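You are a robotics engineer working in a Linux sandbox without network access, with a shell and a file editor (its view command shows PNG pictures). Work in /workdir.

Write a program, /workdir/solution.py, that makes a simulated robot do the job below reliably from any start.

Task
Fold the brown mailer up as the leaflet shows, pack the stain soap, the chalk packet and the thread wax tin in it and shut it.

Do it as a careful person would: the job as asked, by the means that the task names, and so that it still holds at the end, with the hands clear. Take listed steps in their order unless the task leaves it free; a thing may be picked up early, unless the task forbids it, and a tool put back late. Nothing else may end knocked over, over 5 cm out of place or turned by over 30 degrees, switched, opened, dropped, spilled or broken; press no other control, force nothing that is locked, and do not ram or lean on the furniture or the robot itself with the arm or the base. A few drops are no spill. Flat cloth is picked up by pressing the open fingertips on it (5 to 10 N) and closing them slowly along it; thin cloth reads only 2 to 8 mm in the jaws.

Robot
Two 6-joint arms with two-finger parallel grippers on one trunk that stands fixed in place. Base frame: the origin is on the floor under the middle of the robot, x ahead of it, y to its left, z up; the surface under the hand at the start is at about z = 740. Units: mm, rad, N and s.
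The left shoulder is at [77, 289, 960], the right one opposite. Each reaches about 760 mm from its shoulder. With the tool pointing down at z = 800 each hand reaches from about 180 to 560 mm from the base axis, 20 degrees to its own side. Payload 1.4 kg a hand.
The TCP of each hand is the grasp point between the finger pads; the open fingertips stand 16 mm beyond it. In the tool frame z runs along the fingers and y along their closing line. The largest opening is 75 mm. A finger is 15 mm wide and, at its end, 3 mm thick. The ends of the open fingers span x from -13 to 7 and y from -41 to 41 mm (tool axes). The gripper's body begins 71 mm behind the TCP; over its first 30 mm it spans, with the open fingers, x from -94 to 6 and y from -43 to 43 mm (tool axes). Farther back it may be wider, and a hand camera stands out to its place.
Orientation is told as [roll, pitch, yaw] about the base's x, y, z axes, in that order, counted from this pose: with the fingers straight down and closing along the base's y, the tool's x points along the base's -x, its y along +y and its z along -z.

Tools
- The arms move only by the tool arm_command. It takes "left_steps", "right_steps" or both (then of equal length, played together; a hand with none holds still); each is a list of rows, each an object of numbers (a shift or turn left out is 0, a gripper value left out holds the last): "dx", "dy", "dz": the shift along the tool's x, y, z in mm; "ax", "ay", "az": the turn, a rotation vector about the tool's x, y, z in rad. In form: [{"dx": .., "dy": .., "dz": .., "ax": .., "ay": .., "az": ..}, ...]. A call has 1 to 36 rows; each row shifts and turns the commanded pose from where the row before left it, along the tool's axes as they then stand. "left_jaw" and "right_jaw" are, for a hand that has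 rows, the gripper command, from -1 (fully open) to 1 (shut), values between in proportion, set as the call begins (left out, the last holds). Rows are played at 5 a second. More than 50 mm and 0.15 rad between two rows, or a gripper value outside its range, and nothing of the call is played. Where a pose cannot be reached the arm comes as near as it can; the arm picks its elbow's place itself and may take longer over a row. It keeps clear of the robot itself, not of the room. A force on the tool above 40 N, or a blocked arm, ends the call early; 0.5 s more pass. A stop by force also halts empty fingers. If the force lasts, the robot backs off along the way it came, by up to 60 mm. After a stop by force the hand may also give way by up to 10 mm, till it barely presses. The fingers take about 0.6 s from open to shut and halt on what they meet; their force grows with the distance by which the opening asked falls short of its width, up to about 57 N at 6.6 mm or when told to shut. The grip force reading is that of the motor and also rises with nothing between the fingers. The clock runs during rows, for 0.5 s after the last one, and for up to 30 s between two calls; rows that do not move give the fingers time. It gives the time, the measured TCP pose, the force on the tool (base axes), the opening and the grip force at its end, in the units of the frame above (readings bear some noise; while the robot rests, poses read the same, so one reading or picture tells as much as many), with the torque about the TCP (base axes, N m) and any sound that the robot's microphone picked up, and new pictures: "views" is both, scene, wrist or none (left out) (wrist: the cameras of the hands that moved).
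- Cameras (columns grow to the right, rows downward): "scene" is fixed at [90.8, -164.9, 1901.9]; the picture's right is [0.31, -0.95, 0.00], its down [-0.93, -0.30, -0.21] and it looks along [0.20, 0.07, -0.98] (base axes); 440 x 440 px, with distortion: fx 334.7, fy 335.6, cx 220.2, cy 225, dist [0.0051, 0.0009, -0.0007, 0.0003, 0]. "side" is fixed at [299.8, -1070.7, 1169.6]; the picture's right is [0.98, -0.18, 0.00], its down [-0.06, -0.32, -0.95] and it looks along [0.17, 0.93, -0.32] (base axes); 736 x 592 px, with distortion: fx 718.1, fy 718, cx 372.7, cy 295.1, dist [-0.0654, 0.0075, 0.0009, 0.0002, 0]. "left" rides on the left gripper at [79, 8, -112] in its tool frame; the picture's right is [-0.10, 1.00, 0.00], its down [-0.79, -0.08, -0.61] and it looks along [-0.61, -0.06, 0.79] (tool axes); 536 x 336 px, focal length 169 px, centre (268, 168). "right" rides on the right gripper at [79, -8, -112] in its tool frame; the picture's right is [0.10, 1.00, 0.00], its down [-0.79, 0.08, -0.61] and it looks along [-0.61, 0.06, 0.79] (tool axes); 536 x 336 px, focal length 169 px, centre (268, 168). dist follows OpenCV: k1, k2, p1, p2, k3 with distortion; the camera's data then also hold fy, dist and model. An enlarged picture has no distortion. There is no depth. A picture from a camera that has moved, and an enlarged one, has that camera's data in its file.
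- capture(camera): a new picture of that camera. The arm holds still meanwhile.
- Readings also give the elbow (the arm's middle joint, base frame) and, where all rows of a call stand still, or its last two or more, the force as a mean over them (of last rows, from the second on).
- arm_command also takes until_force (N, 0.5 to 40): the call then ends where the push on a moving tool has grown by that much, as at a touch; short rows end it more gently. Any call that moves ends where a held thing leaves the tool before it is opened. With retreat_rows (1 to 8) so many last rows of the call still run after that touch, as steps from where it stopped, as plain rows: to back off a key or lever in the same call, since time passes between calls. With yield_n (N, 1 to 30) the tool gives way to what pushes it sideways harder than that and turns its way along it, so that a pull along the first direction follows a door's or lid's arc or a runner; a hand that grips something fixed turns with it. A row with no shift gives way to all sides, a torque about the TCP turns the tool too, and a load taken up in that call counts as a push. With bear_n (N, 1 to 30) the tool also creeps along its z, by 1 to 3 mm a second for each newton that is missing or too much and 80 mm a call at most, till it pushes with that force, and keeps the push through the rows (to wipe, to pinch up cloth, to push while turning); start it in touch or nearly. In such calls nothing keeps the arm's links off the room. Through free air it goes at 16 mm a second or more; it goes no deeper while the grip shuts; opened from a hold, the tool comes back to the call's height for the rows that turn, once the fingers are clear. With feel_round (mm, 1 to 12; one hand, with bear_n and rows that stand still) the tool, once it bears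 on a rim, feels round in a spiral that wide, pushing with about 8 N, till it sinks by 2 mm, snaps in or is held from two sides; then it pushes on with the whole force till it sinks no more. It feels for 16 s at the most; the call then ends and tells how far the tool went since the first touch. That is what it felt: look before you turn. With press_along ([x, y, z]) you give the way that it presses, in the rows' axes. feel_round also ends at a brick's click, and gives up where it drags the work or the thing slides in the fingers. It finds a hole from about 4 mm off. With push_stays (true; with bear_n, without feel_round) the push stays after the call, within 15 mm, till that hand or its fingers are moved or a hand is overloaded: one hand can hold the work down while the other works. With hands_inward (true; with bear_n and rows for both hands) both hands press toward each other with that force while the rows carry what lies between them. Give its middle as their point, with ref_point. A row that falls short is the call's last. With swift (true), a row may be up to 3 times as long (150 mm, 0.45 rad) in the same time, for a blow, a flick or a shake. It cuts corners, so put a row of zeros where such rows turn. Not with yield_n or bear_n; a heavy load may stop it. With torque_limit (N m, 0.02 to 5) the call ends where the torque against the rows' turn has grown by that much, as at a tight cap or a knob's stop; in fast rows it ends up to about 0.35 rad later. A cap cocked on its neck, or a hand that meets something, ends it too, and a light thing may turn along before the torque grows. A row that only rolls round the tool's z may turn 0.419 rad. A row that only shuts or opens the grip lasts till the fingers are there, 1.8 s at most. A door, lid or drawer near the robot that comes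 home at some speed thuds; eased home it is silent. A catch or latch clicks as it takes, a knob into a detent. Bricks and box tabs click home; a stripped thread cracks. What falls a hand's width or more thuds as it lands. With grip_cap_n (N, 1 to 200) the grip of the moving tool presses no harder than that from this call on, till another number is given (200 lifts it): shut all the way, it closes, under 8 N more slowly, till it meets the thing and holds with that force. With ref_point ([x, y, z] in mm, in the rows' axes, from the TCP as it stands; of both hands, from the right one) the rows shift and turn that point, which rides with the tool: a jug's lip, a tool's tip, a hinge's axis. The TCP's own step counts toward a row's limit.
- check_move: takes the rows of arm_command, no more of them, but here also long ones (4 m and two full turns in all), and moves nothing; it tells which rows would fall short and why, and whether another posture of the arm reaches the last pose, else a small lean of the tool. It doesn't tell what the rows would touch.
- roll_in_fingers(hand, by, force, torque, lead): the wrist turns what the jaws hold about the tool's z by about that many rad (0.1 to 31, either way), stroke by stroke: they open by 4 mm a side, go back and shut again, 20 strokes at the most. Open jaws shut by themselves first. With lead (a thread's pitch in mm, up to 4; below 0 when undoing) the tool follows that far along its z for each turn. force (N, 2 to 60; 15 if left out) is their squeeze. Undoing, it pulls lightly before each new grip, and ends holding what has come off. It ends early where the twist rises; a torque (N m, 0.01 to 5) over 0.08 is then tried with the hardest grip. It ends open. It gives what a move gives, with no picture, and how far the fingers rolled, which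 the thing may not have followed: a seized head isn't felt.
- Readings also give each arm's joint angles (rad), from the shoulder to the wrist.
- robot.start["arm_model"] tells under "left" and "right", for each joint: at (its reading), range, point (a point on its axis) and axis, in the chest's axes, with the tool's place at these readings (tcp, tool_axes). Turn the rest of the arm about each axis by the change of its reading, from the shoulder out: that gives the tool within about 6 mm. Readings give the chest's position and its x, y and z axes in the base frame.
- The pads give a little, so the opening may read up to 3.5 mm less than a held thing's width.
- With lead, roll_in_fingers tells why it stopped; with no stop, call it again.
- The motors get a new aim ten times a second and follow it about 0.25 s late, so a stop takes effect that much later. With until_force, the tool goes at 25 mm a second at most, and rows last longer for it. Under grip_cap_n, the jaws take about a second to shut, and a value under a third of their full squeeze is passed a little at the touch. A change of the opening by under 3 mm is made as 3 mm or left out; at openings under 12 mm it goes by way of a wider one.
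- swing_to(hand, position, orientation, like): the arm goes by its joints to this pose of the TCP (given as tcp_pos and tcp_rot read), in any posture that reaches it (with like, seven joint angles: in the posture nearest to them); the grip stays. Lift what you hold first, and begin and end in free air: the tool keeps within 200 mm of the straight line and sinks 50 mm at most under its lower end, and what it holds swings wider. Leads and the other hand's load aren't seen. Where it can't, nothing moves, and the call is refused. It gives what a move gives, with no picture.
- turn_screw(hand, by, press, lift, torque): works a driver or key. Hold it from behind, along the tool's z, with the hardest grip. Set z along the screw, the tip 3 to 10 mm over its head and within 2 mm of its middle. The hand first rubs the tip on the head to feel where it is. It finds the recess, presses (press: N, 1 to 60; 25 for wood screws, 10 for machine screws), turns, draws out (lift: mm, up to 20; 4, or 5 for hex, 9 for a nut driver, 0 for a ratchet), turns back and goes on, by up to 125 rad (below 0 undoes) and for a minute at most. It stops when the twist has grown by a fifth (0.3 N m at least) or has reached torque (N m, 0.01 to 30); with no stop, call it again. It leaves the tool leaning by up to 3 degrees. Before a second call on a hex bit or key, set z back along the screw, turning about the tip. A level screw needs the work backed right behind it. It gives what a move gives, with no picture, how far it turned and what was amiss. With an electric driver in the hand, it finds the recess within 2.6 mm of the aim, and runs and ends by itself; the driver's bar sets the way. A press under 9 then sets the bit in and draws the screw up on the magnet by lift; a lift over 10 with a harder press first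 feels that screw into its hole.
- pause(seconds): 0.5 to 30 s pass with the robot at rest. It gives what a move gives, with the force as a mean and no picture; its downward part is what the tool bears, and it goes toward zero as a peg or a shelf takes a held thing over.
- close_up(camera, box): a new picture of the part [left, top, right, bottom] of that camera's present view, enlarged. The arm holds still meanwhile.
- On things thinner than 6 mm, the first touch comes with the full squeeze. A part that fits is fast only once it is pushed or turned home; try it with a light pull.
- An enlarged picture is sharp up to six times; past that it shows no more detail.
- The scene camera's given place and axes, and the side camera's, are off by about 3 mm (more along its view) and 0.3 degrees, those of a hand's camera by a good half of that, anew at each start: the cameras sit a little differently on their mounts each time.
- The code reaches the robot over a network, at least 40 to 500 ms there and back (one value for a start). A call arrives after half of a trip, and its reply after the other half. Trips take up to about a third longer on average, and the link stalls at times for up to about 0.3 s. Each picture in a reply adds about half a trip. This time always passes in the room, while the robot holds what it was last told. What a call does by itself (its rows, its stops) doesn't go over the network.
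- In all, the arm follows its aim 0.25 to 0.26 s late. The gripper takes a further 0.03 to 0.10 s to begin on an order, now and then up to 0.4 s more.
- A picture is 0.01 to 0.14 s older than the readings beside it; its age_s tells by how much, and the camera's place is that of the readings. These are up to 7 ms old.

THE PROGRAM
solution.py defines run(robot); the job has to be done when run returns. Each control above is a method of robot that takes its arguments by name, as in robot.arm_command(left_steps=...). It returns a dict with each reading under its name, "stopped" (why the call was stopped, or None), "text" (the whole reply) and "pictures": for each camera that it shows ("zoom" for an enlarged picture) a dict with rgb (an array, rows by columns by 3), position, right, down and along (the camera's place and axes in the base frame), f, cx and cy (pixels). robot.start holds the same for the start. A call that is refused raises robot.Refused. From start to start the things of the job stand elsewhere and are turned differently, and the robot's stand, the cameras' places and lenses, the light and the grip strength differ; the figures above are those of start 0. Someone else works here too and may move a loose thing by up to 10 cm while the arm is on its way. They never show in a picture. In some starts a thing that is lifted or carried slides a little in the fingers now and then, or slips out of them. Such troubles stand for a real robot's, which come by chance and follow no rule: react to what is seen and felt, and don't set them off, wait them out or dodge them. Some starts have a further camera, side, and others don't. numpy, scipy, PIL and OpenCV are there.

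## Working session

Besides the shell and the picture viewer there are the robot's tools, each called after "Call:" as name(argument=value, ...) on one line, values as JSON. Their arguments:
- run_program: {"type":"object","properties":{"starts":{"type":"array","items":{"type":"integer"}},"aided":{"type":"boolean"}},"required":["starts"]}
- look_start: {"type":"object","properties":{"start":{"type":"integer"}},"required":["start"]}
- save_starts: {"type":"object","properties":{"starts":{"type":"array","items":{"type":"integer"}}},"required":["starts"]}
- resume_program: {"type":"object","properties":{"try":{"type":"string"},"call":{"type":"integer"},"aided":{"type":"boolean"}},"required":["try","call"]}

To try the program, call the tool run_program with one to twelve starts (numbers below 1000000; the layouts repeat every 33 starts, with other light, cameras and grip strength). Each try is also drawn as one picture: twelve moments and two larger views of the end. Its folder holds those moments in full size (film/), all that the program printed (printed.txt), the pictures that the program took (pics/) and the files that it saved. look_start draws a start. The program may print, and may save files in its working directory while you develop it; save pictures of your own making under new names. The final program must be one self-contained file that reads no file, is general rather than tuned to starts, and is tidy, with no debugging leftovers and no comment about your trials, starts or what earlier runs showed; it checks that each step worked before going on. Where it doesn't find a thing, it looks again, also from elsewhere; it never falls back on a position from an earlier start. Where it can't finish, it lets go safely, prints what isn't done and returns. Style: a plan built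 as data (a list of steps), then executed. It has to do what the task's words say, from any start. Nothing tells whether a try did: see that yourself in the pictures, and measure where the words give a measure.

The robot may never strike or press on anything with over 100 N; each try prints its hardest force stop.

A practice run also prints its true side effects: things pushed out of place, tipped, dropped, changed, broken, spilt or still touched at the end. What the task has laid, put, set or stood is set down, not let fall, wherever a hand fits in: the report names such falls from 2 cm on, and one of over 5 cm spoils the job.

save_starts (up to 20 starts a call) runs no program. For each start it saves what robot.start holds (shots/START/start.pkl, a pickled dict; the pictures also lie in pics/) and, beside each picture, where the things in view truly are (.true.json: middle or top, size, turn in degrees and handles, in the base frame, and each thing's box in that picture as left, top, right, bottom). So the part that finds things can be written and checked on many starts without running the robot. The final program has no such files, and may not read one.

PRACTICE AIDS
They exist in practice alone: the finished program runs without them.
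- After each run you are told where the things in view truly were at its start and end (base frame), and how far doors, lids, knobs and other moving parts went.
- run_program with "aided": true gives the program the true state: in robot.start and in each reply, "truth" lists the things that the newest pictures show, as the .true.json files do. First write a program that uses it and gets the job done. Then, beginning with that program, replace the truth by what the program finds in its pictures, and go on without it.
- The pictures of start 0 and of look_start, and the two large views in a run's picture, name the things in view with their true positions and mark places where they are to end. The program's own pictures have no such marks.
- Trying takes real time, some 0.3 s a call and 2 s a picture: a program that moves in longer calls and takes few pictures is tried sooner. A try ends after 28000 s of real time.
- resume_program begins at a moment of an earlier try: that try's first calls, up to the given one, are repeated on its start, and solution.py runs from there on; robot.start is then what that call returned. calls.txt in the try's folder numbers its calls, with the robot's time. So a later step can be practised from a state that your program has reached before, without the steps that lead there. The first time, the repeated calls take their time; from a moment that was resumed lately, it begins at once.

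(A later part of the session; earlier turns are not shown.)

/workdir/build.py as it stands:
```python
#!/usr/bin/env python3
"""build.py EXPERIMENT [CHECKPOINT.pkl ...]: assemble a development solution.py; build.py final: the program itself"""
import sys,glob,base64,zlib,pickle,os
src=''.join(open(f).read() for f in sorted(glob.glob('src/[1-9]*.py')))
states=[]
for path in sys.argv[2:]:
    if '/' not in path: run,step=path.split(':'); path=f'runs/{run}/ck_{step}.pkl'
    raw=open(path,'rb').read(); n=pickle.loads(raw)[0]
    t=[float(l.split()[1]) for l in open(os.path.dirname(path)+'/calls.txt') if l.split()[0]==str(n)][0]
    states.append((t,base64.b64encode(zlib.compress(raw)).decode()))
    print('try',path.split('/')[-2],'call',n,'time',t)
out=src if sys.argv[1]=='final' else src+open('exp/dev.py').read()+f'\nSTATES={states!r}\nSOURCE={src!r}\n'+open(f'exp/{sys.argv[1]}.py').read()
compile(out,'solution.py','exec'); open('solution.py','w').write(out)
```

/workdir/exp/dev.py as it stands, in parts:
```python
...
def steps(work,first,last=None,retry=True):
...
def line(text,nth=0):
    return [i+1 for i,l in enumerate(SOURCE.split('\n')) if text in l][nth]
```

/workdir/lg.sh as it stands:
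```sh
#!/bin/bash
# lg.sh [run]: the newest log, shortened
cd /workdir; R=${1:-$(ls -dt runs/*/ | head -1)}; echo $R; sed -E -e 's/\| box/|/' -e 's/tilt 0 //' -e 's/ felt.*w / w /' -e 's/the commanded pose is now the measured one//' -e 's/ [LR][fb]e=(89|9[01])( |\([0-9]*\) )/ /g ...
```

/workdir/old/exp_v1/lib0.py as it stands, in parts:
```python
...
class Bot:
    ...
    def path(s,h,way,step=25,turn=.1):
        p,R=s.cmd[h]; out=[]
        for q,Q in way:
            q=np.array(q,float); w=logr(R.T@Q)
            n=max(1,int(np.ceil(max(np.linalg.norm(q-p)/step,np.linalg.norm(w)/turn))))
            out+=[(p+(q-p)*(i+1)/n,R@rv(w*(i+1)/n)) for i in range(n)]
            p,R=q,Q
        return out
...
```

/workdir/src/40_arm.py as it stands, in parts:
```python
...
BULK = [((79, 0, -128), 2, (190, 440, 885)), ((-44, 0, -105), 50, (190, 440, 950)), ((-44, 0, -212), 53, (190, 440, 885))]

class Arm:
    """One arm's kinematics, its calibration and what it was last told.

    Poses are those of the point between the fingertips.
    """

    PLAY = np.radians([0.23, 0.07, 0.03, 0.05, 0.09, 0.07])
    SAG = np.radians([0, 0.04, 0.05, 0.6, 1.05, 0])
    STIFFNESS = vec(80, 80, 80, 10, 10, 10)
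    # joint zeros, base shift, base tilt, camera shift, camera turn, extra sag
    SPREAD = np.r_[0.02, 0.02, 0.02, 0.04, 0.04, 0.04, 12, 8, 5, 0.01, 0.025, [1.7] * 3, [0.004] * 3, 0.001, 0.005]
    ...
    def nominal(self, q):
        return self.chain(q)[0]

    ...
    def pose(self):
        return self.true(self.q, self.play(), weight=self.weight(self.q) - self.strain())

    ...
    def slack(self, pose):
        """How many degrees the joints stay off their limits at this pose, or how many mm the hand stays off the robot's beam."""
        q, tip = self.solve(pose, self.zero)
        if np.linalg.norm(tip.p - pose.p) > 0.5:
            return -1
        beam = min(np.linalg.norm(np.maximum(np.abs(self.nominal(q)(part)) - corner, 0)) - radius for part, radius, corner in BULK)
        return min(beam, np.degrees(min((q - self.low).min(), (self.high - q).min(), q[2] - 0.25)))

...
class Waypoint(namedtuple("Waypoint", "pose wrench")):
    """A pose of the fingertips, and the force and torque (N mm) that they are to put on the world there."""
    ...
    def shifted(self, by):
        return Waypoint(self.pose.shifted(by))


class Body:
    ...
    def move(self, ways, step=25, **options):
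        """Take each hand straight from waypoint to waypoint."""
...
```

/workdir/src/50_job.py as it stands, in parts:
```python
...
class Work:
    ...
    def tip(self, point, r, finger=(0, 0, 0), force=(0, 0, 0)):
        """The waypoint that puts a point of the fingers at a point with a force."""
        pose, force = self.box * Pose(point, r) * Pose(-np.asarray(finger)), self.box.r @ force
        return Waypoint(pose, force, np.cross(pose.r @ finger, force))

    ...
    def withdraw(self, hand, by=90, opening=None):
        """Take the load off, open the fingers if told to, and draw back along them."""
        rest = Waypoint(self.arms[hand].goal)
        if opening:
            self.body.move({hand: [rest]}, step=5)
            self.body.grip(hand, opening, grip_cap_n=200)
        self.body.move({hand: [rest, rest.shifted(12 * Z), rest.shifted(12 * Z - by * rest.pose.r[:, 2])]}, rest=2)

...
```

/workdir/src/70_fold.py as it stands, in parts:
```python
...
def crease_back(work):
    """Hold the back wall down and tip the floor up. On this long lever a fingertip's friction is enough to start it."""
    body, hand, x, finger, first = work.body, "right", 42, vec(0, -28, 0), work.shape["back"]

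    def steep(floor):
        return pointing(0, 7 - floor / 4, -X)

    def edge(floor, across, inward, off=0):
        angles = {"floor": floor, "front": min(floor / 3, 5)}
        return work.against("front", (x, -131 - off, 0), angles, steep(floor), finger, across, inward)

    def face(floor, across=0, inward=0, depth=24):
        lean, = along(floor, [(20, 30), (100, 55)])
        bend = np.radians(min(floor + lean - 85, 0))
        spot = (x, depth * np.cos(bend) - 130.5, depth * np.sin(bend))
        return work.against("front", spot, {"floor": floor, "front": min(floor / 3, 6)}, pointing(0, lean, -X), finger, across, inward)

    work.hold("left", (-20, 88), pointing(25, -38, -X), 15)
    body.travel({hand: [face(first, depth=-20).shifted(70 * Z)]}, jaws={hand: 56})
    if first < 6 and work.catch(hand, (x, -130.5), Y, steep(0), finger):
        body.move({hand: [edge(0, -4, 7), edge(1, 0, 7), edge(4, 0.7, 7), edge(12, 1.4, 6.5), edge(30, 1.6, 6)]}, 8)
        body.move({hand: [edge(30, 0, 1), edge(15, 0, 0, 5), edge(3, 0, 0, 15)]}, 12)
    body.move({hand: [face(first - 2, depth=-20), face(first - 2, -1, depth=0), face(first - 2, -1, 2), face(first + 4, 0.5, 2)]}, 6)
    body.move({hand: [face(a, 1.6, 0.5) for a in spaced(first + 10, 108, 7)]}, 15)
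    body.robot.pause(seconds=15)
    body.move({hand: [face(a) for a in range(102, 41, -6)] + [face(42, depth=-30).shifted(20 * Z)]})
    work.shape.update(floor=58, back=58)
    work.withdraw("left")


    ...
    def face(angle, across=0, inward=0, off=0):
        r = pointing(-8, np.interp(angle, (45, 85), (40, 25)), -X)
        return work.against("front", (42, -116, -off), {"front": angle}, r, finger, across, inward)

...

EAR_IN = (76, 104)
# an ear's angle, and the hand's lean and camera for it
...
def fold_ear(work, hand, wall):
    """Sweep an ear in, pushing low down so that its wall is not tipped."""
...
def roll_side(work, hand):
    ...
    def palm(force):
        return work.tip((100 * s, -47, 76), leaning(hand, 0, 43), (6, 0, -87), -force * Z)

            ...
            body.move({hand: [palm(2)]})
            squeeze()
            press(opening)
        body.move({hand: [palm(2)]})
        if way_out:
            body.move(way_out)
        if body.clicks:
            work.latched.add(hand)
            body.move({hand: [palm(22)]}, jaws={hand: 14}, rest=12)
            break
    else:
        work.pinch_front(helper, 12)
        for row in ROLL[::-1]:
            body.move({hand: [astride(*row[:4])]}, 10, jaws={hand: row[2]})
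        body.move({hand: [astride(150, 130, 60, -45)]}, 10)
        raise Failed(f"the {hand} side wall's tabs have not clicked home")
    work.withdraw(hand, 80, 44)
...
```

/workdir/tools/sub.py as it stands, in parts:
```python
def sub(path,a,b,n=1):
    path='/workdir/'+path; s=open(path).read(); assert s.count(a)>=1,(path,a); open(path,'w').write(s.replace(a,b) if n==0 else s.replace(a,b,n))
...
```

```bash
cd /workdir && cat src/20_mailer.py | head -50; grep -n "def working_place" -A4 old/*/50_job.py | grep return
```

```text
# ---------------------------------------------------------------- the mailer
# Its frame lies on the table under the middle of the floor panel: x runs to
# the right side wall, y to the back wall. Outlines are those of the flat blank.

CARD = 3.0


def _mirrored(outline):
    return [(-x, y) for x, y in outline[::-1]]


def _panels():
    """name -> (parent, point on the crease, axis of folding up, outline)"""
    front = [(0, -119.6), (5.5, -121), (9.7, -125.3), (11, -130.5), (100.2, -130.5), (100.2, -61.5)]
    tuck = [(87.4, 250), (87.4, 291.5), (85.8, 299.6), (80.6, 307), (73.8, 311.4), (65.7, 313)]
    ear = [(100.2, 64.9), (153.5, 64.9), (157.4, 68.7), (157.4, 112.7), (132, 126.5), (100.2, 128.3)]
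    panels = {
        "floor": (None, (0, 61.5), -X, [(103.3, -61.5), (103.3, 61.5), (-103.3, 61.5), (-103.3, -61.5)]),
        "front": ("floor", (0, -61.5), -X, front + _mirrored(front[1:])),
        "back": ("floor", (0, 61.5), X, [(100.2, 61.5), (100.2, 130.6), (-100.2, 130.6), (-100.2, 61.5)]),
        "lid": ("back", (0, 130.6), X, [(92.6, 130.6), (92.6, 250), (-92.6, 250), (-92.6, 130.6)]),
        "tuck": ("lid", (0, 250), X, tuck + _mirrored(tuck)),
    }
    sided = {
        "front ear": ("front", 100, [(x, -y) for x, y in ear[::-1]]),
        "back ear": ("back", 100, ear),
        "wing": ("lid", 92.3, [(92.6, 133.7), (101, 134.8), (111, 138.3), (121, 145), (133, 157),
                               (143, 169.4), (151.9, 183.8), (151.9, 222.4), (92.6, 243.8)]),
        "outer": ("floor", 103.3, [(103.3, -62.8), (172.4, -62.8), (172.4, 62.8), (103.3, 62.8)]),
        "top": ("{} outer", 172.4, [(172.4, -59), (179.2, -58.8), (179.2, 58.8), (172.4, 59)]),
        "inner": ("{} top", 179.2, [(179.2, -58.8), (246, -55.7), (246, -44.3), (249, -42), (249, -22.5),
                                    (246, -20.2), (246, 20.2), (249, 22.5), (249, 42), (246, 44.3),
                                    (246, 55.7), (179.2, 58.8)]),
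    }
    for side, sign in (("left", -1), ("right", 1)):
        for name, (parent, x, outline) in sided.items():
            panels[f"{side} {name}"] = (parent.format(side), (sign * x, 0), -sign * Y,
                                        outline if sign > 0 else _mirrored(outline))
    return panels


PANELS = _panels()


def panel_poses(base, angles):
    """Where each panel's part of the flat blank lies with the creases at these angles. The floor's angle tips it up."""
    poses = {}
    for name, (parent, point, axis, _) in PANELS.items():
old/src_076/50_job.py-83-    return on_table(np.interp(table.low[0], (150, 200, 310, 350), (375, 395, 395, 425)), 0, -90)
old/src_079/50_job.py-84-    return on_table(np.interp(table.low[0], (150, 200, 310, 350), (375, 395, 395, 425)), 0, -90)
old/src_095/50_job.py-84-    return on_table(np.interp(table.low[0], (150, 200, 310, 350), (375, 395, 395, 425)), 0, -90)
old/src_103/50_job.py-82-    return on_table(np.interp(table.low[0], (150, 200, 310, 350), (375, 395, 395, 425)), 0, -90)
old/src_108/50_job.py-82-    return on_table(np.interp(table.low[0], (150, 200, 310, 350), (375, 395, 395, 425)), 0, -90)
old/src_114/50_job.py-82-    return on_table(np.interp(table.low[0], (150, 200, 310, 350), (375, 395, 395, 425)), 0, -90)
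old/src_118/50_job.py-82-    return on_table(np.interp(table.low[0], (150, 200, 310, 350), (375, 395, 395, 425)), 0, -90)
```

```bash
cd /workdir && cat tools/sub.py && python3 - <<'E'
import sys; sys.path.insert(0,'tools')
from sub import sub
sub('src/70_fold.py','''    body.move({hand: [face(first - 2, depth=-20), face(first - 2, -1, depth=0), face(first - 2, -1, 2), face(first + 4, 0.5, 2)]}, 6)
''','''    body.move({hand: [face(first - 2, depth=depth).shifted(3.5 * Z) for depth in (-20, 0, 24)] + [face(first + 7, 0.5, 2)]}, 6)
''')
sub('src/70_fold.py','body.move({hand: [palm(22)]}, jaws={hand: 14}, rest=12)','body.move({hand: [palm(20)]}, jaws={hand: 14}, rest=12)')
sub('src/50_job.py','''        """Take the load off, open the fingers if told to, and draw back along them."""
        rest = Waypoint(self.arms[hand].goal)
''','''        """Take the load off, open the fingers if told to, and draw back along them; or upwards, if the robot is in the way."""
        arm = self.arms[hand]
        rest, way = Waypoint(arm.goal), -by * arm.goal.r[:, 2]
        if arm.slack(arm.goal.shifted(way + 12 * Z)) < min(15, arm.slack(arm.goal.shifted((by + 12) * Z))):
            way = by * Z
''')
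sub('src/50_job.py','rest.shifted(12 * Z - by * rest.pose.r[:, 2])]}, rest=2)','rest.shifted(12 * Z + way)]}, rest=2)')
E
cat > exp/t1.py <<'E'
def experiment(work,nxt):
    global TRACE,STOP,HOLDS
    HOLDS=True
    TRACE=lambda f,l,n: (4 if f=='fold_ear' and l>=line('end = face(75, off=22)') or f=='fold_ears' and l>line('fold_ear(work, hand, wall)',1) else 1 if f=='crease_back' else 0)
    steps(work,nxt,'fold_ears_l')
E
python3 build.py t1
```

```text
def sub(path,a,b,n=1):
    path='/workdir/'+path; s=open(path).read(); assert s.count(a)>=1,(path,a); open(path,'w').write(s.replace(a,b) if n==0 else s.replace(a,b,n))
def between(path,a,b,new):
    path='/workdir/'+path; s=open(path).read(); i=s.index(a); j=s.index(b,i) if b else len(s); open(path,'w').write(s[:i]+new+s[j:])
```

```bash
cd /workdir && python3 - <<'E'
import sys; sys.path.insert(0,'tools')
from sub import sub
sub('src/40_arm.py','''        beam = min(np.linalg.norm(np.maximum(np.abs(self.nominal(q)(part)) - corner, 0)) - radius for part, radius, corner in BULK)
        return min(beam, np.degrees(''','''        return min(berth(self.nominal(q)), np.degrees(''')
sub('src/40_arm.py','''

class Arm:''','''

def berth(tip):
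    """How many mm a hand at this pose stays off the robot's beam."""
    return min(np.linalg.norm(np.maximum(np.abs(tip(part)) - corner, 0)) - radius for part, radius, corner in BULK)


class Arm:''')
sub('src/50_job.py','''        if arm.slack(arm.goal.shifted(way + 12 * Z)) < min(15, arm.slack(arm.goal.shifted((by + 12) * Z))):
''','''        if berth(arm.nominal(arm.aim).shifted(way + 12 * Z)) < 15:
''')
E
cat tools/dry.py; python3 build.py t1
```

```text
"""dry(work, action, *args): run an action on a make-believe robot that goes where it is aimed; tells the least joint slack and clipped pushes"""
import sys; sys.path.insert(0,'/workdir/tools')
from ck import *
import copy
class Fake:
    class Refused(Exception): pass
    def pause(s,**k): pass
def dry(work,action,*args,verbose=False,width=None):
    body=work.body; body.robot=Fake(); body.clicks=0; notes={}
    def drive(plans,jaws=None,**k):
        f=sys._getframe(1)
        while f.f_code.co_name in ('drive','move','follow','travel','grip'): f=f.f_back
        for h,plan in plans.items():
            a=body.arms[h]
            for q,a.goal,a.push in plan:
                sl=np.degrees(np.minimum(q-a.low,a.high-q)); key=(f.f_code.co_name,f.f_lineno,h[0])
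                load=(np.abs(a.torques(q,a.push))/a.STIFFNESS+a.drag(q)).max()
                old=notes.get(key,(999,0,0,0))
                notes[key]=(min(old[0],sl.min()),old[1] if old[0]<sl.min() else sl.argmin(),max(old[2],load),max(old[3],np.linalg.norm(a.push[:3])))
                a.aim=a.q=a.sent=q
        play({},jaws)
        if f.f_code.co_name=='squeeze': body.arms[h].width=9
    def play(commands,jaws=None,*a,**k):
        for h,o in (jaws or {}).items(): body.arms[h].width=max(o,width or 3)
        body.clicks+=1
    body.drive=drive; body.play=play; work.look=lambda *a:None; work.catch_=work.catch
    work.catch=lambda *a,**k: work.catch_(*a,**k) or True
    err=None
    try: action(work,*args)
    except Failed as e:
        import traceback; err=f'{e} @{[f.lineno for f in traceback.extract_tb(e.__traceback__)][1:3]}'
    del work.catch
    if verbose:
        for k,v in notes.items(): print('  ',k,'slack %.0f (j%d) load %.3f push %.1f'%v)
    k=min(notes,key=lambda k:notes[k][0]) if notes else None
    if not notes: return err or "-"
    return err or '%.0f(j%d %s:%d)'%(*notes[k][:2],k[2],k[1])
```

Call:
run_program(starts=[0,19,12,15], aided=true)

```text
start 0: the program ran to its end; ended at 736 s after 418 calls; force stops 1, the hardest at 40 N; side effects: none; picture: runs/119_start0/film.png
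truly, at the start (base frame, mm): brown mailer middle [279.0, -58.0, 741.0], turned -91.0 degrees; stain soap middle [239.0, 310.0, 749.0], turned 39.0 degrees; brown mailer inside top [283.0, -59.0, 743.0], turned -91.0 degrees; chalk packet middle [567.0, 89.0, 748.0], turned -180.0 degrees; thread wax tin middle [414.0, -346.0, 748.0], turned 39.0 degrees; brown mailer right back ear middle [371.0, -188.0, 741.0], turned to 0.0 degrees (shut 90.0, open 0.0); brown mailer left wall top middle [284.0, 117.0, 741.0], turned to 0.0 degrees (shut 90.0, open 0.0); brown mailer left inner wall middle [285.0, 155.0, 741.0], turned to 0.0 degrees (shut 90.0, open 0.0); brown mailer left outer wall middle [283.0, 80.0, 741.0], turned to 0.0 degrees (shut 90.0, open 0.0); brown mailer right outer wall middle [276.0, -196.0, 741.0], turned to 0.0 degrees (shut 90.0, open 0.0); brown mailer left back ear middle [377.0, 67.0, 741.0], turned to 0.0 degrees (shut 90.0, open 0.0); brown mailer right wall top middle [275.0, -234.0, 741.0], turned to 0.0 degrees (shut 90.0, open 0.0); brown mailer right inner wall middle [274.0, -271.0, 741.0], turned to 0.0 degrees (shut 90.0, open 0.0); brown mailer right lid wing middle [467.0, -181.0, 741.0], turned to 0.0 degrees (shut 90.0, open 0.0); brown mailer back wall middle [375.0, -61.0, 741.0], turned to -0.0 degrees (shut 90.0, open 0.0); brown mailer left front ear middle [188.0, 71.0, 741.0], turned to -0.0 degrees (shut 90.0, open 0.0)
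truly, at the end (base frame, mm): brown mailer middle [382.0, -1.0, 742.0], turned -88.0 degrees; stain soap middle [395.0, 405.0, 749.0], turned 18.0 degrees; brown mailer inside top [386.0, 0.0, 743.0], turned -88.0 degrees; chalk packet middle [284.0, 462.0, 748.0], turned -179.0 degrees; thread wax tin middle [395.0, -399.0, 748.0], turned 30.0 degrees; brown mailer left lid wing middle [484.0, 121.0, 863.0], turned to 0.3 degrees (shut 90.0, open 0.0); brown mailer left front ear middle [334.0, 97.0, 781.0], turned to 91.9 degrees (shut 90.0, open 0.0); brown mailer right front ear middle [341.0, -102.0, 781.0], turned to 89.1 degrees (shut 90.0, open 0.0); brown mailer right lid wing middle [492.0, -115.0, 863.0], turned to 0.4 degrees (shut 90.0, open 0.0); brown mailer left inner wall middle [375.0, 212.0, 742.0], turned to -0.0 degrees (shut 90.0, open 0.0); brown mailer right inner wall middle [389.0, -214.0, 742.0], turned to 0.2 degrees (shut 90.0, open 0.0); brown mailer left wall top middle [376.0, 175.0, 742.0], turned to 0.9 degrees (shut 90.0, open 0.0); brown mailer right wall top middle [387.0, -176.0, 742.0], turned to 1.2 degrees (shut 90.0, open 0.0); brown mailer left back ear middle [426.0, 98.0, 782.0], turned to 95.4 degrees (shut 90.0, open 0.0); brown mailer left outer wall middle [377.0, 137.0, 741.0], turned to 0.0 degrees (shut 90.0, open 0.0); brown mailer right back ear middle [432.0, -99.0, 782.0], turned to 90.5 degrees (shut 90.0, open 0.0)
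truly, parts that move: brown mailer right back ear turns from 90 (shut) to 0 (open) degrees: 0 at the start, -23 to 153.9 on the way, 90.5 at the end; brown mailer left wall top turns from 90 (shut) to 0 (open) degrees: 0 at the start, 0 to 1 on the way, 0.9 at the end; brown mailer left inner wall turns from 90 (shut) to 0 (open) degrees: 0 at the start, 0 to 0 on the way, -0 at the end; brown mailer left outer wall turns from 90 (shut) to 0 (open) degrees: 0 at the start, -0.1 to 2.3 on the way, 0 at the end; brown mailer right outer wall turns from 90 (shut) to 0 (open) degrees: 0 at the start, -0.1 to 1.8 on the way, -0 at the end; brown mailer left back ear turns from 90 (shut) to 0 (open) degrees: 0 at the start, -23 to 161.8 on the way, 95.4 at the end; brown mailer right wall top turns from 90 (shut) to 0 (open) degrees: 0 at the start, -0.5 to 1.2 on the way, 1.2 at the end; brown mailer right inner wall turns from 90 (shut) to 0 (open) degrees: 0 at the start, 0 to 0.5 on the way, 0.2 at the end
Trouble at 'slide the blank within reach': an arm was stopped in row 1 (left hand): the force on the tool passed its limit at 40 N (the readings are from after the stop).
Trouble at 'fold the left ears in': the left front ear stands at 72 degrees.

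start 19: the program ran to its end; ended at 655 s after 311 calls; force stops 0; side effects: none; picture: runs/119_start19/film.png
truly, at the start (base frame, mm): brown mailer middle [335.0, 25.0, 741.0], turned -99.0 degrees; stain soap middle [568.0, 381.0, 749.0], turned 24.0 degrees; brown mailer inside top [339.0, 24.0, 743.0], turned -99.0 degrees; chalk packet middle [430.0, 423.0, 748.0], turned 159.0 degrees; thread wax tin middle [271.0, -393.0, 748.0], turned 34.0 degrees; brown mailer right outer wall middle [314.0, -111.0, 741.0], turned to 0.0 degrees (shut 90.0, open 0.0); brown mailer right wall top middle [308.0, -149.0, 741.0], turned to 0.0 degrees (shut 90.0, open 0.0); brown mailer right front ear middle [222.0, -87.0, 741.0], turned to -0.0 degrees (shut 90.0, open 0.0); brown mailer right back ear middle [409.0, -115.0, 741.0], turned to 0.0 degrees (shut 90.0, open 0.0); brown mailer right inner wall middle [303.0, -186.0, 741.0], turned to 0.0 degrees (shut 90.0, open 0.0); brown mailer front wall middle [240.0, 39.0, 741.0], turned to 0.0 degrees (shut 90.0, open 0.0); brown mailer back wall middle [430.0, 11.0, 741.0], turned to -0.0 degrees (shut 90.0, open 0.0); brown mailer right lid wing middle [506.0, -120.0, 741.0], turned to 0.0 degrees (shut 90.0, open 0.0); brown mailer lid middle [523.0, -3.0, 741.0], turned to -0.0 degrees (shut 90.0, open 0.0); brown mailer left outer wall middle [355.0, 162.0, 741.0], turned to 0.0 degrees (shut 90.0, open 0.0); brown mailer left front ear middle [260.0, 165.0, 741.0], turned to -0.0 degrees (shut 90.0, open 0.0)
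truly, at the end (base frame, mm): brown mailer middle [382.0, 2.0, 742.0], turned -90.0 degrees; stain soap middle [568.0, 381.0, 749.0], turned 24.0 degrees; brown mailer inside top [386.0, 2.0, 743.0], turned -90.0 degrees; chalk packet middle [430.0, 423.0, 748.0], turned 159.0 degrees; thread wax tin middle [271.0, -393.0, 748.0], turned 34.0 degrees; brown mailer left front ear middle [341.0, 102.0, 779.0], turned to 89.4 degrees (shut 90.0, open 0.0); brown mailer right front ear middle [342.0, -101.0, 779.0], turned to 84.6 degrees (shut 90.0, open 0.0); brown mailer left lid wing middle [493.0, 120.0, 861.0], turned to 0.2 degrees (shut 90.0, open 0.0); brown mailer right lid wing middle [495.0, -116.0, 861.0], turned to 0.3 degrees (shut 90.0, open 0.0); brown mailer left inner wall middle [381.0, 215.0, 742.0], turned to -0.0 degrees (shut 90.0, open 0.0); brown mailer right inner wall middle [384.0, -212.0, 743.0], turned to 0.3 degrees (shut 90.0, open 0.0); brown mailer left wall top middle [381.0, 177.0, 742.0], turned to 0.1 degrees (shut 90.0, open 0.0); brown mailer right wall top middle [383.0, -174.0, 742.0], turned to 1.2 degrees (shut 90.0, open 0.0); brown mailer left outer wall middle [381.0, 140.0, 741.0], turned to 0.0 degrees (shut 90.0, open 0.0); brown mailer left back ear middle [431.0, 99.0, 783.0], turned to 95.5 degrees (shut 90.0, open 0.0); brown mailer right outer wall middle [383.0, -136.0, 741.0], turned to -0.0 degrees (shut 90.0, open 0.0)
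truly, parts that move: brown mailer right outer wall turns from 90 (shut) to 0 (open) degrees: 0 at the start, -0.1 to 2.5 on the way, -0 at the end; brown mailer right wall top turns from 90 (shut) to 0 (open) degrees: 0 at the start, -0.5 to 1.2 on the way, 1.2 at the end; brown mailer right front ear turns from 90 (shut) to 0 (open) degrees: -0 at the start, -9.1 to 143.6 on the way, 84.6 at the end; brown mailer right back ear turns from 90 (shut) to 0 (open) degrees: 0 at the start, -20.8 to 156.5 on the way, 92.3 at the end; brown mailer right inner wall turns from 90 (shut) to 0 (open) degrees: 0 at the start, 0 to 0.6 on the way, 0.3 at the end; brown mailer front wall turns from 90 (shut) to 0 (open) degrees: 0 at the start, -0.9 to 139.4 on the way, 78.6 at the end; brown mailer back wall turns from 90 (shut) to 0 (open) degrees: -0 at the start, -0.1 to 145.1 on the way, 67 at the end; brown mailer right lid wing turns from 90 (shut) to 0 (open) degrees: 0 at the start, 0 to 0.4 on the way, 0.3 at the end

start 12: the program ran to its end; ended at 739 s after 386 calls; force stops 0; side effects: none; picture: runs/119_start12/film.png
truly, at the start (base frame, mm): brown mailer middle [311.0, -117.0, 741.0], turned -88.0 degrees; stain soap middle [429.0, 141.0, 749.0], turned 67.0 degrees; brown mailer inside top [315.0, -116.0, 743.0], turned -88.0 degrees; chalk packet middle [594.0, 304.0, 748.0], turned -32.0 degrees; thread wax tin middle [523.0, -338.0, 748.0], turned -7.0 degrees; brown mailer left inner wall middle [302.0, 96.0, 741.0], turned to 0.0 degrees (shut 90.0, open 0.0); brown mailer left wall top middle [304.0, 59.0, 741.0], turned to 0.0 degrees (shut 90.0, open 0.0); brown mailer left outer wall middle [306.0, 21.0, 741.0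], turned to 0.0 degrees (shut 90.0, open 0.0); brown mailer left back ear middle [401.0, 15.0, 741.0], turned to 0.0 degrees (shut 90.0, open 0.0); brown mailer left front ear middle [211.0, 7.0, 741.0], turned to -0.0 degrees (shut 90.0, open 0.0); brown mailer left lid wing middle [497.0, 9.0, 741.0], turned to 0.0 degrees (shut 90.0, open 0.0); brown mailer front wall middle [216.0, -121.0, 741.0], turned to 0.0 degrees (shut 90.0, open 0.0); brown mailer right outer wall middle [317.0, -255.0, 741.0], turned to 0.0 degrees (shut 90.0, open 0.0); brown mailer right front ear middle [222.0, -248.0, 741.0], turned to -0.0 degrees (shut 90.0, open 0.0); brown mailer back wall middle [407.0, -113.0, 741.0], turned to -0.0 degrees (shut 90.0, open 0.0); brown mailer right wall top middle [319.0, -292.0, 741.0], turned to 0.0 degrees (shut 90.0, open 0.0)
truly, at the end (base frame, mm): brown mailer middle [385.0, 1.0, 742.0], turned -90.0 degrees; stain soap middle [391.0, 391.0, 749.0], turned -164.0 degrees; brown mailer inside top [389.0, 1.0, 743.0], turned -90.0 degrees; chalk packet middle [512.0, 406.0, 748.0], turned 14.0 degrees; thread wax tin middle [523.0, -338.0, 748.0], turned -7.0 degrees; brown mailer right lid wing middle [490.0, -117.0, 863.0], turned to 0.1 degrees (shut 90.0, open 0.0); brown mailer left lid wing middle [490.0, 119.0, 863.0], turned to 0.2 degrees (shut 90.0, open 0.0); brown mailer right front ear middle [343.0, -99.0, 780.0], turned to 90.3 degrees (shut 90.0, open 0.0); brown mailer left front ear middle [344.0, 100.0, 780.0], turned to 92.0 degrees (shut 90.0, open 0.0); brown mailer right inner wall middle [385.0, -212.0, 743.0], turned to 0.2 degrees (shut 90.0, open 0.0); brown mailer left inner wall middle [385.0, 214.0, 742.0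], turned to -0.0 degrees (shut 90.0, open 0.0); brown mailer right wall top middle [385.0, -175.0, 742.0], turned to 1.3 degrees (shut 90.0, open 0.0); brown mailer left wall top middle [385.0, 177.0, 742.0], turned to 1.0 degrees (shut 90.0, open 0.0); brown mailer right back ear middle [432.0, -97.0, 782.0], turned to 94.2 degrees (shut 90.0, open 0.0); brown mailer right outer wall middle [385.0, -137.0, 741.0], turned to -0.0 degrees (shut 90.0, open 0.0); brown mailer left back ear middle [432.0, 99.0, 782.0], turned to 93.6 degrees (shut 90.0, open 0.0)
truly, parts that move: brown mailer left inner wall turns from 90 (shut) to 0 (open) degrees: 0 at the start, 0 to 0 on the way, -0 at the end; brown mailer left wall top turns from 90 (shut) to 0 (open) degrees: 0 at the start, 0 to 1.1 on the way, 1 at the end; brown mailer left outer wall turns from 90 (shut) to 0 (open) degrees: 0 at the start, -0.1 to 1.8 on the way, 0 at the end; brown mailer left back ear turns from 90 (shut) to 0 (open) degrees: 0 at the start, -21.5 to 158.8 on the way, 93.6 at the end; brown mailer left front ear turns from 90 (shut) to 0 (open) degrees: -0 at the start, -15.7 to 156.2 on the way, 92 at the end; brown mailer left lid wing turns from 90 (shut) to 0 (open) degrees: 0 at the start, -0.1 to 0.3 on the way, 0.2 at the end; brown mailer front wall turns from 90 (shut) to 0 (open) degrees: 0 at the start, -2.6 to 142.3 on the way, 77.9 at the end; brown mailer right outer wall turns from 90 (shut) to 0 (open) degrees: 0 at the start, -0.1 to 2.1 on the way, -0 at the end
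Trouble at 'fold the right ears in': the right front ear stands at 69 degrees.

start 15: the program ran to its end; ended at 695 s after 352 calls; force stops 0; side effects: none; picture: runs/119_start15/film.png
truly, at the start (base frame, mm): brown mailer middle [542.0, -129.0, 741.0], turned 70.0 degrees; stain soap middle [411.0, 228.0, 749.0], turned -74.0 degrees; brown mailer inside top [538.0, -128.0, 743.0], turned 70.0 degrees; chalk packet middle [438.0, 368.0, 748.0], turned 98.0 degrees; thread wax tin middle [419.0, -490.0, 748.0], turned 159.0 degrees; brown mailer left lid wing middle [322.0, -175.0, 741.0], turned to 0.0 degrees (shut 90.0, open 0.0); brown mailer left back ear middle [409.0, -217.0, 741.0], turned to 0.0 degrees (shut 90.0, open 0.0); brown mailer right lid wing middle [403.0, 47.0, 741.0], turned to 0.0 degrees (shut 90.0, open 0.0); brown mailer lid middle [363.0, -64.0, 741.0], turned to -0.0 degrees (shut 90.0, open 0.0); brown mailer back wall middle [451.0, -96.0, 741.0], turned to -0.0 degrees (shut 90.0, open 0.0); brown mailer tuck flap middle [277.0, -33.0, 741.0], turned to -0.0 degrees (shut 90.0, open 0.0); brown mailer left outer wall middle [494.0, -259.0, 741.0], turned to 0.0 degrees (shut 90.0, open 0.0); brown mailer left wall top middle [481.0, -295.0, 741.0], turned to 0.0 degrees (shut 90.0, open 0.0); brown mailer left inner wall middle [469.0, -330.0, 741.0], turned to 0.0 degrees (shut 90.0, open 0.0); brown mailer right back ear middle [496.0, 23.0, 741.0], turned to 0.0 degrees (shut 90.0, open 0.0); brown mailer left front ear middle [587.0, -282.0, 741.0], turned to -0.0 degrees (shut 90.0, open 0.0)
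truly, at the end (base frame, mm): brown mailer middle [399.0, -4.0, 742.0], turned -90.0 degrees; stain soap middle [322.0, 418.0, 749.0], turned -34.0 degrees; brown mailer inside top [403.0, -4.0, 743.0], turned -90.0 degrees; chalk packet middle [438.0, 368.0, 748.0], turned 98.0 degrees; thread wax tin middle [419.0, -490.0, 748.0], turned 159.0 degrees; brown mailer left front ear middle [357.0, 95.0, 780.0], turned to 89.7 degrees (shut 90.0, open 0.0); brown mailer right front ear middle [358.0, -104.0, 780.0], turned to 90.8 degrees (shut 90.0, open 0.0); brown mailer left lid wing middle [507.0, 114.0, 862.0], turned to 0.3 degrees (shut 90.0, open 0.0); brown mailer right lid wing middle [508.0, -122.0, 862.0], turned to 0.3 degrees (shut 90.0, open 0.0); brown mailer left inner wall middle [399.0, 209.0, 742.0], turned to -0.0 degrees (shut 90.0, open 0.0); brown mailer right inner wall middle [400.0, -218.0, 742.0], turned to 0.2 degrees (shut 90.0, open 0.0); brown mailer left wall top middle [399.0, 171.0, 742.0], turned to 1.0 degrees (shut 90.0, open 0.0); brown mailer right wall top middle [400.0, -180.0, 742.0], turned to 1.2 degrees (shut 90.0, open 0.0); brown mailer left outer wall middle [399.0, 134.0, 741.0], turned to 0.0 degrees (shut 90.0, open 0.0); brown mailer left back ear middle [447.0, 94.0, 782.0], turned to 92.2 degrees (shut 90.0, open 0.0); brown mailer right outer wall middle [400.0, -142.0, 741.0], turned to -0.0 degrees (shut 90.0, open 0.0)
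truly, parts that move: brown mailer left lid wing turns from 90 (shut) to 0 (open) degrees: 0 at the start, 0 to 0.4 on the way, 0.3 at the end; brown mailer left back ear turns from 90 (shut) to 0 (open) degrees: 0 at the start, -20.4 to 156.3 on the way, 92.2 at the end; brown mailer right lid wing turns from 90 (shut) to 0 (open) degrees: 0 at the start, -0.1 to 0.4 on the way, 0.3 at the end; brown mailer lid turns from 90 (shut) to 0 (open) degrees: -0 at the start, -0 to 2.4 on the way, 0.5 at the end; brown mailer back wall turns from 90 (shut) to 0 (open) degrees: -0 at the start, -0 to 145 on the way, 68.7 at the end; brown mailer tuck flap turns from 90 (shut) to 0 (open) degrees: -0 at the start, -0 to 0.3 on the way, -0 at the end; brown mailer left outer wall turns from 90 (shut) to 0 (open) degrees: 0 at the start, -0.1 to 2.1 on the way, 0 at the end; brown mailer left wall top turns from 90 (shut) to 0 (open) degrees: 0 at the start, 0 to 1.2 on the way, 1 at the end
```

```bash
cd /workdir && for s in 0 19 12 15; do echo == $s; TIPS=/zzz/d NOITEM=1 N=999 ./lg.sh runs/119_start$s | awk '/fold_ears_r:/{p=1} p' | grep -E "^\[" | sed -e 's/| box.*//' -e 's/|.*//' -e 's/ lid=.*//' -e 's/ @.*//' -e 's/ [LR]be=[-0-9()]*//g' | cut -c1-130; done | awk 'BEGIN{ORS=""} {print $0 "\n"}' | head -120
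```

```text
== 0
[259] fold_ears_r: front=86 Lfe=-5 Rfe=-5 
[282] hold: front=84 back=75(83) Lfe=-5 Rfe=-5 
[286] fold_ear1573: front=82 back=72(83) Lfe=-5 Rfe=-5 
[307] hold: front=79(83) back=70(83) Lfe=-5 Rfe=151(-8) 
[311] fold_ear1573: front=80 back=68(83) Lfe=-5 Rfe=89(-8) 
[314] fold_ears1591: front=79(83) back=70(83) Lfe=-5 
[321] fold_ears_r: front=80 back=72 Lfe=-5 
[344] hold: front=78 back=70 Lfe=-5 
[348] fold_ear1573: front=78 back=70 Lfe=-5 
[369] hold: front=78 back=69 Lfe=151(-6) 
[373] fold_ear1573: front=74(78) back=68(72) Lfe=72(-6) 
[376] fold_ears1591: front=74(78) back=69 
[383] fold_ears_l: front=74 back=70 Lfe=72 
[383] TROUBLE in fold_ears_l : <run_path>.Failed: the left front ear stands at 72 degrees
[385] trouble: front=74 back=70 Lfe=72 
[388] fold_ears_l: front=74 back=70 Lfe=72 
[404] hold: front=74 back=69 Lfe=153(72) 
[408] fold_ear1573: front=76(72) back=68 Lfe=92(72) 
[411] fold_ears1591: front=74 back=69 
[418] fold_ears_l: front=74 back=70 Lfe=92 
== 19
[187] fold_ears_r: floor=0 front=82 Lfe=-1 Rfe=-1 
[210] hold: floor=0 front=82 back=71(79) Lfe=-1 Rfe=-1 
[214] fold_ear1573: floor=0 front=84 back=66(79) Lfe=-1 Rfe=-1 
[235] hold: floor=0 front=79(86) back=67(79) Lfe=-1 Rfe=143(-2) 
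[239] fold_ear1573: floor=0 front=82 back=66(79) Lfe=-1 Rfe=85(-2) 
[242] fold_ears1591: floor=0 front=79(86) back=67(79) Lfe=-1 
[249] fold_ears_r: floor=0 front=82 back=68 Lfe=-1 Rfe=85 
[272] hold: floor=0 front=78(82) back=67 Rfe=85
[276] fold_ear1573: floor=0 front=82 back=66 Lfe=-1 Rfe=85 
[297] hold: floor=0 front=79 back=67 Lfe=152(-0) Rfe=85 
[301] fold_ear1573: floor=0 front=80 back=68 Lfe=89(-0) Rfe=85 
[304] fold_ears1591: floor=0 front=79 back=67 Rfe=85 
[311] fold_ears_l: front=80 back=68 Rfe=85 
== 12
[227] fold_ears_r: floor=0 front=84 Lfe=-3 Rfe=-3 
[250] hold: floor=0 front=84 back=72(82) Lfe=-3 Rfe=-3 
[254] fold_ear1573: floor=0 front=82 back=72(82) Lfe=-3 Rfe=-3 
[275] hold: floor=0 front=81(86) back=69(82) Lfe=-3 Rfe=144(-2) 
[279] fold_ear1573: floor=0 front=80(86) back=66(82) Lfe=-3 Rfe=68(-2) 
[282] fold_ears1591: floor=0 front=77(86) back=69(82) Lfe=-3 
[289] fold_ears_r: floor=0 front=80 back=70 Lfe=-3 Rfe=68 
[289] TROUBLE in fold_ears_r : <run_path>.Failed: the right front ear stands at 69 degrees
[291] trouble: floor=0 front=80 back=70 Lfe=-3 Rfe=68 
[294] fold_ears_r: floor=0 front=80 back=70 Lfe=-3 Rfe=68 
[310] hold: floor=0 front=77 back=69 Lfe=-3 Rfe=151(70) 
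[314] fold_ear1573: floor=0 front=76 back=70 Lfe=-3 
[317] fold_ears1591: floor=0 front=77 back=69 Lfe=-3 
[324] fold_ears_r: floor=0 front=78 back=70 Lfe=-3 
[347] hold: floor=0 front=74 back=70 Lfe=-3 
[351] fold_ear1573: floor=0 front=76 back=72 Lfe=-3 
[372] hold: floor=0 front=78 back=70 Lfe=155(-4) 
[376] fold_ear1573: floor=0 front=78 back=70 Lfe=92(-4) 
[379] fold_ears1591: floor=0 front=78 back=70 
[386] fold_ears_l: floor=0 front=78 back=70 Lfe=92 
== 15
[228] fold_ears_r: front=82 Lfe=-1 Rfe=-1 
[251] hold: front=86 back=73(82) Lfe=-1 Rfe=-1 
[255] fold_ear1573: front=84 back=68(82) Lfe=-1 Rfe=-1 
[276] hold: front=78(84) back=69(82) Lfe=-1 Rfe=153(-2) 
[280] fold_ear1573: front=80(84) back=68(82) Lfe=-1 Rfe=91(-2) 
[283] fold_ears1591: front=78(84) back=69(82) Lfe=-1 
[290] fold_ears_r: front=80 back=70 Lfe=-1 
[313] hold: front=78 back=69 Lfe=-1 
[317] fold_ear1573: front=76 back=70 Lfe=-1 
[338] hold: front=77 back=69 Lfe=151(-1) 
[342] fold_ear1573: front=78 back=70 Lfe=90(-1) 
[345] fold_ears1591: front=77 back=69 
[352] fold_ears_l: front=78 back=70 
```

```bash
cd /workdir && sed -i 's/^EAR_IN = (76, 104)/EAR_IN = (79, 104)/' src/70_fold.py && python3 build.py all
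```

```text
(no output)
```

Call:
run_program(starts=[34,35,36,37,39,40,41,44,33,43,46,45], aided=true)

```text
start 34: the program ran to its end; ended at 266 s after 205 calls; force stops 0; side effects: none; picture: runs/120_start34/film.png
truly, at the start (base frame, mm): brown mailer middle [360.0, -90.0, 741.0], turned 161.0 degrees; stain soap middle [240.0, 327.0, 749.0], turned -109.0 degrees; brown mailer inside top [359.0, -94.0, 743.0], turned 161.0 degrees; chalk packet middle [497.0, 311.0, 748.0], turned 46.0 degrees; thread wax tin middle [214.0, -458.0, 748.0], turned 87.0 degrees; brown mailer back wall middle [329.0, -181.0, 741.0], turned to -0.0 degrees (shut 90.0, open 0.0); brown mailer lid middle [299.0, -270.0, 741.0], turned to -0.0 degrees (shut 90.0, open 0.0); brown mailer left back ear middle [450.0, -221.0, 741.0], turned to 0.0 degrees (shut 90.0, open 0.0); brown mailer left lid wing middle [410.0, -309.0, 741.0], turned to 0.0 degrees (shut 90.0, open 0.0); brown mailer right back ear middle [209.0, -138.0, 741.0], turned to 0.0 degrees (shut 90.0, open 0.0); brown mailer right lid wing middle [187.0, -233.0, 741.0], turned to 0.0 degrees (shut 90.0, open 0.0); brown mailer right front ear middle [270.0, 41.0, 741.0], turned to -0.0 degrees (shut 90.0, open 0.0); brown mailer tuck flap middle [270.0, -356.0, 741.0], turned to -0.0 degrees (shut 90.0, open 0.0); brown mailer left outer wall middle [491.0, -134.0, 741.0], turned to 0.0 degrees (shut 90.0, open 0.0); brown mailer front wall middle [391.0, 1.0, 741.0], turned to 0.0 degrees (shut 90.0, open 0.0); brown mailer right outer wall middle [230.0, -45.0, 741.0], turned to 0.0 degrees (shut 90.0, open 0.0)
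truly, at the end (base frame, mm): brown mailer middle [360.0, -90.0, 741.0], turned 161.0 degrees; stain soap middle [379.0, 443.0, 749.0], turned -156.0 degrees; brown mailer inside top [359.0, -94.0, 743.0], turned 161.0 degrees; chalk packet middle [497.0, 311.0, 748.0], turned 46.0 degrees; thread wax tin middle [185.0, -411.0, 748.0], turned 98.0 degrees; brown mailer back wall middle [329.0, -181.0, 741.0], turned to -0.0 degrees (shut 90.0, open 0.0); brown mailer right back ear middle [209.0, -138.0, 741.0], turned to 0.0 degrees (shut 90.0, open 0.0); brown mailer right front ear middle [270.0, 41.0, 741.0], turned to -0.0 degrees (shut 90.0, open 0.0); brown mailer right outer wall middle [230.0, -45.0, 741.0], turned to 0.0 degrees (shut 90.0, open 0.0); brown mailer lid middle [299.0, -270.0, 741.0], turned to -0.0 degrees (shut 90.0, open 0.0); brown mailer right wall top middle [194.0, -33.0, 741.0], turned to 0.0 degrees (shut 90.0, open 0.0); brown mailer front wall middle [391.0, 1.0, 741.0], turned to 0.0 degrees (shut 90.0, open 0.0); brown mailer right lid wing middle [187.0, -233.0, 741.0], turned to 0.0 degrees (shut 90.0, open 0.0); brown mailer left back ear middle [450.0, -221.0, 741.0], turned to 0.0 degrees (shut 90.0, open 0.0); brown mailer right inner wall middle [159.0, -21.0, 741.0], turned to 0.0 degrees (shut 90.0, open 0.0); brown mailer left outer wall middle [491.0, -134.0, 741.0], turned to 0.0 degrees (shut 90.0, open 0.0)
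truly, parts that move: brown mailer back wall turns from 90 (shut) to 0 (open) degrees: -0 at the start, -0 to -0 on the way, -0 at the end; brown mailer lid turns from 90 (shut) to 0 (open) degrees: -0 at the start, -0 to -0 on the way, -0 at the end; brown mailer left back ear turns from 90 (shut) to 0 (open) degrees: 0 at the start, 0 to 0 on the way, 0 at the end; brown mailer left lid wing turns from 90 (shut) to 0 (open) degrees: 0 at the start, 0 to 0 on the way, 0 at the end; brown mailer right back ear turns from 90 (shut) to 0 (open) degrees: 0 at the start, 0 to 0 on the way, 0 at the end; brown mailer right lid wing turns from 90 (shut) to 0 (open) degrees: 0 at the start, 0 to 0 on the way, 0 at the end; brown mailer right front ear turns from 90 (shut) to 0 (open) degrees: -0 at the start, -0 to -0 on the way, -0 at the end; brown mailer tuck flap turns from 90 (shut) to 0 (open) degrees: -0 at the start, -0 to -0 on the way, -0 at the end
Trouble at 'clear the table round the blank': the thread wax tin is not between the fingers.
Trouble at 'clear the table round the blank': the thread wax tin is not to be seen.
Trouble at 'clear the table round the blank': the thread wax tin is not to be seen.
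Trouble at 'clear the table round the blank': the thread wax tin is not to be seen.
Trouble at 'clear the table round the blank': the thread wax tin is not to be seen.
Trouble at 'clear the table round the blank': the thread wax tin is not to be seen.

start 35: the program ran to its end; ended at 1216 s after 696 calls; force stops 0; side effects: none; picture: runs/120_start35/film.png
truly, at the start (base frame, mm): brown mailer middle [409.0, -183.0, 741.0], turned 52.0 degrees; stain soap middle [437.0, 227.0, 749.0], turned 172.0 degrees; brown mailer inside top [406.0, -180.0, 743.0], turned 52.0 degrees; chalk packet middle [579.0, 302.0, 748.0], turned 102.0 degrees; thread wax tin middle [587.0, -401.0, 748.0], turned -72.0 degrees; brown mailer back wall middle [333.0, -124.0, 741.0], turned to -0.0 degrees (shut 90.0, open 0.0); brown mailer left back ear middle [256.0, -226.0, 741.0], turned to 0.0 degrees (shut 90.0, open 0.0); brown mailer left outer wall middle [324.0, -292.0, 741.0], turned to 0.0 degrees (shut 90.0, open 0.0); brown mailer right lid wing middle [330.0, 27.0, 741.0], turned to 0.0 degrees (shut 90.0, open 0.0); brown mailer left wall top middle [301.0, -322.0, 741.0], turned to 0.0 degrees (shut 90.0, open 0.0); brown mailer front wall middle [485.0, -241.0, 741.0], turned to 0.0 degrees (shut 90.0, open 0.0); brown mailer lid middle [258.0, -66.0, 741.0], turned to -0.0 degrees (shut 90.0, open 0.0); brown mailer left lid wing middle [186.0, -159.0, 741.0], turned to 0.0 degrees (shut 90.0, open 0.0); brown mailer left front ear middle [406.0, -342.0, 741.0], turned to -0.0 degrees (shut 90.0, open 0.0); brown mailer left inner wall middle [279.0, -352.0, 741.0], turned to 0.0 degrees (shut 90.0, open 0.0); brown mailer right back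 ear middle [412.0, -24.0, 741.0], turned to 0.0 degrees (shut 90.0, open 0.0)
truly, at the end (base frame, mm): brown mailer middle [377.0, -14.0, 741.0], turned -90.0 degrees; stain soap middle [381.0, 43.0, 752.0], turned 176.0 degrees; brown mailer inside top [381.0, -14.0, 743.0], turned -90.0 degrees; chalk packet middle [357.0, -16.0, 751.0], turned 89.0 degrees; thread wax tin middle [403.0, -67.0, 751.0], turned -63.0 degrees; brown mailer right wall top middle [377.0, -114.0, 811.0], turned to 89.4 degrees (shut 90.0, open 0.0); brown mailer left wall top middle [376.0, 86.0, 811.0], turned to 89.8 degrees (shut 90.0, open 0.0); brown mailer right front ear middle [343.0, -114.0, 775.0], turned to 89.5 degrees (shut 90.0, open 0.0); brown mailer left front ear middle [342.0, 86.0, 775.0], turned to 89.5 degrees (shut 90.0, open 0.0); brown mailer right outer wall middle [377.0, -117.0, 776.0], turned to 89.6 degrees (shut 90.0, open 0.0); brown mailer right lid wing middle [378.0, -106.0, 782.0], turned to 90.7 degrees (shut 90.0, open 0.0); brown mailer right inner wall middle [377.0, -110.0, 777.0], turned to 90.0 degrees (shut 90.0, open 0.0); brown mailer left outer wall middle [376.0, 90.0, 776.0], turned to 89.6 degrees (shut 90.0, open 0.0); brown mailer left lid wing middle [377.0, 78.0, 782.0], turned to 90.6 degrees (shut 90.0, open 0.0); brown mailer left inner wall middle [376.0, 82.0, 777.0], turned to 89.6 degrees (shut 90.0, open 0.0); brown mailer right back ear middle [411.0, -114.0, 774.0], turned to 89.6 degrees (shut 90.0, open 0.0)
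truly, parts that move: brown mailer back wall turns from 90 (shut) to 0 (open) degrees: -0 at the start, -0 to 146 on the way, 90.9 at the end; brown mailer left back ear turns from 90 (shut) to 0 (open) degrees: 0 at the start, -23.3 to 149.7 on the way, 89.6 at the end; brown mailer left outer wall turns from 90 (shut) to 0 (open) degrees: 0 at the start, -0.1 to 90.4 on the way, 89.6 at the end; brown mailer right lid wing turns from 90 (shut) to 0 (open) degrees: 0 at the start, 0 to 168.9 on the way, 90.7 at the end; brown mailer left wall top turns from 90 (shut) to 0 (open) degrees: 0 at the start, -0.2 to 98.2 on the way, 89.8 at the end; brown mailer front wall turns from 90 (shut) to 0 (open) degrees: 0 at the start, -0.2 to 142.3 on the way, 89.4 at the end; brown mailer lid turns from 90 (shut) to 0 (open) degrees: -0 at the start, -12.8 to 91.3 on the way, 91.3 at the end; brown mailer left lid wing turns from 90 (shut) to 0 (open) degrees: 0 at the start, 0 to 169 on the way, 90.6 at the end
Trouble at 'pack the stain soap': the stain soap is not between the fingers.

start 36: the program ran to its end; ended at 1191 s after 704 calls; force stops 0; side effects: none; picture: runs/120_start36/film.png
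truly, at the start (base frame, mm): brown mailer middle [394.0, -89.0, 741.0], turned -73.0 degrees; stain soap middle [460.0, 206.0, 749.0], turned 148.0 degrees; brown mailer inside top [398.0, -87.0, 743.0], turned -73.0 degrees; chalk packet middle [447.0, 302.0, 748.0], turned -146.0 degrees; thread wax tin middle [330.0, -350.0, 748.0], turned 95.0 degrees; brown mailer left inner wall middle [333.0, 116.0, 741.0], turned to 0.0 degrees (shut 90.0, open 0.0); brown mailer left wall top middle [343.0, 80.0, 741.0], turned to 0.0 degrees (shut 90.0, open 0.0); brown mailer left outer wall middle [354.0, 44.0, 741.0], turned to 0.0 degrees (shut 90.0, open 0.0); brown mailer front wall middle [302.0, -116.0, 741.0], turned to 0.0 degrees (shut 90.0, open 0.0); brown mailer right front ear middle [340.0, -238.0, 741.0], turned to -0.0 degrees (shut 90.0, open 0.0); brown mailer right outer wall middle [433.0, -221.0, 741.0], turned to 0.0 degrees (shut 90.0, open 0.0); brown mailer left front ear middle [267.0, 7.0, 741.0], turned to -0.0 degrees (shut 90.0, open 0.0); brown mailer right wall top middle [444.0, -257.0, 741.0], turned to 0.0 degrees (shut 90.0, open 0.0); brown mailer left back ear middle [448.0, 61.0, 741.0], turned to 0.0 degrees (shut 90.0, open 0.0); brown mailer back wall middle [486.0, -61.0, 741.0], turned to -0.0 degrees (shut 90.0, open 0.0); brown mailer right inner wall middle [455.0, -293.0, 741.0], turned to 0.0 degrees (shut 90.0, open 0.0)
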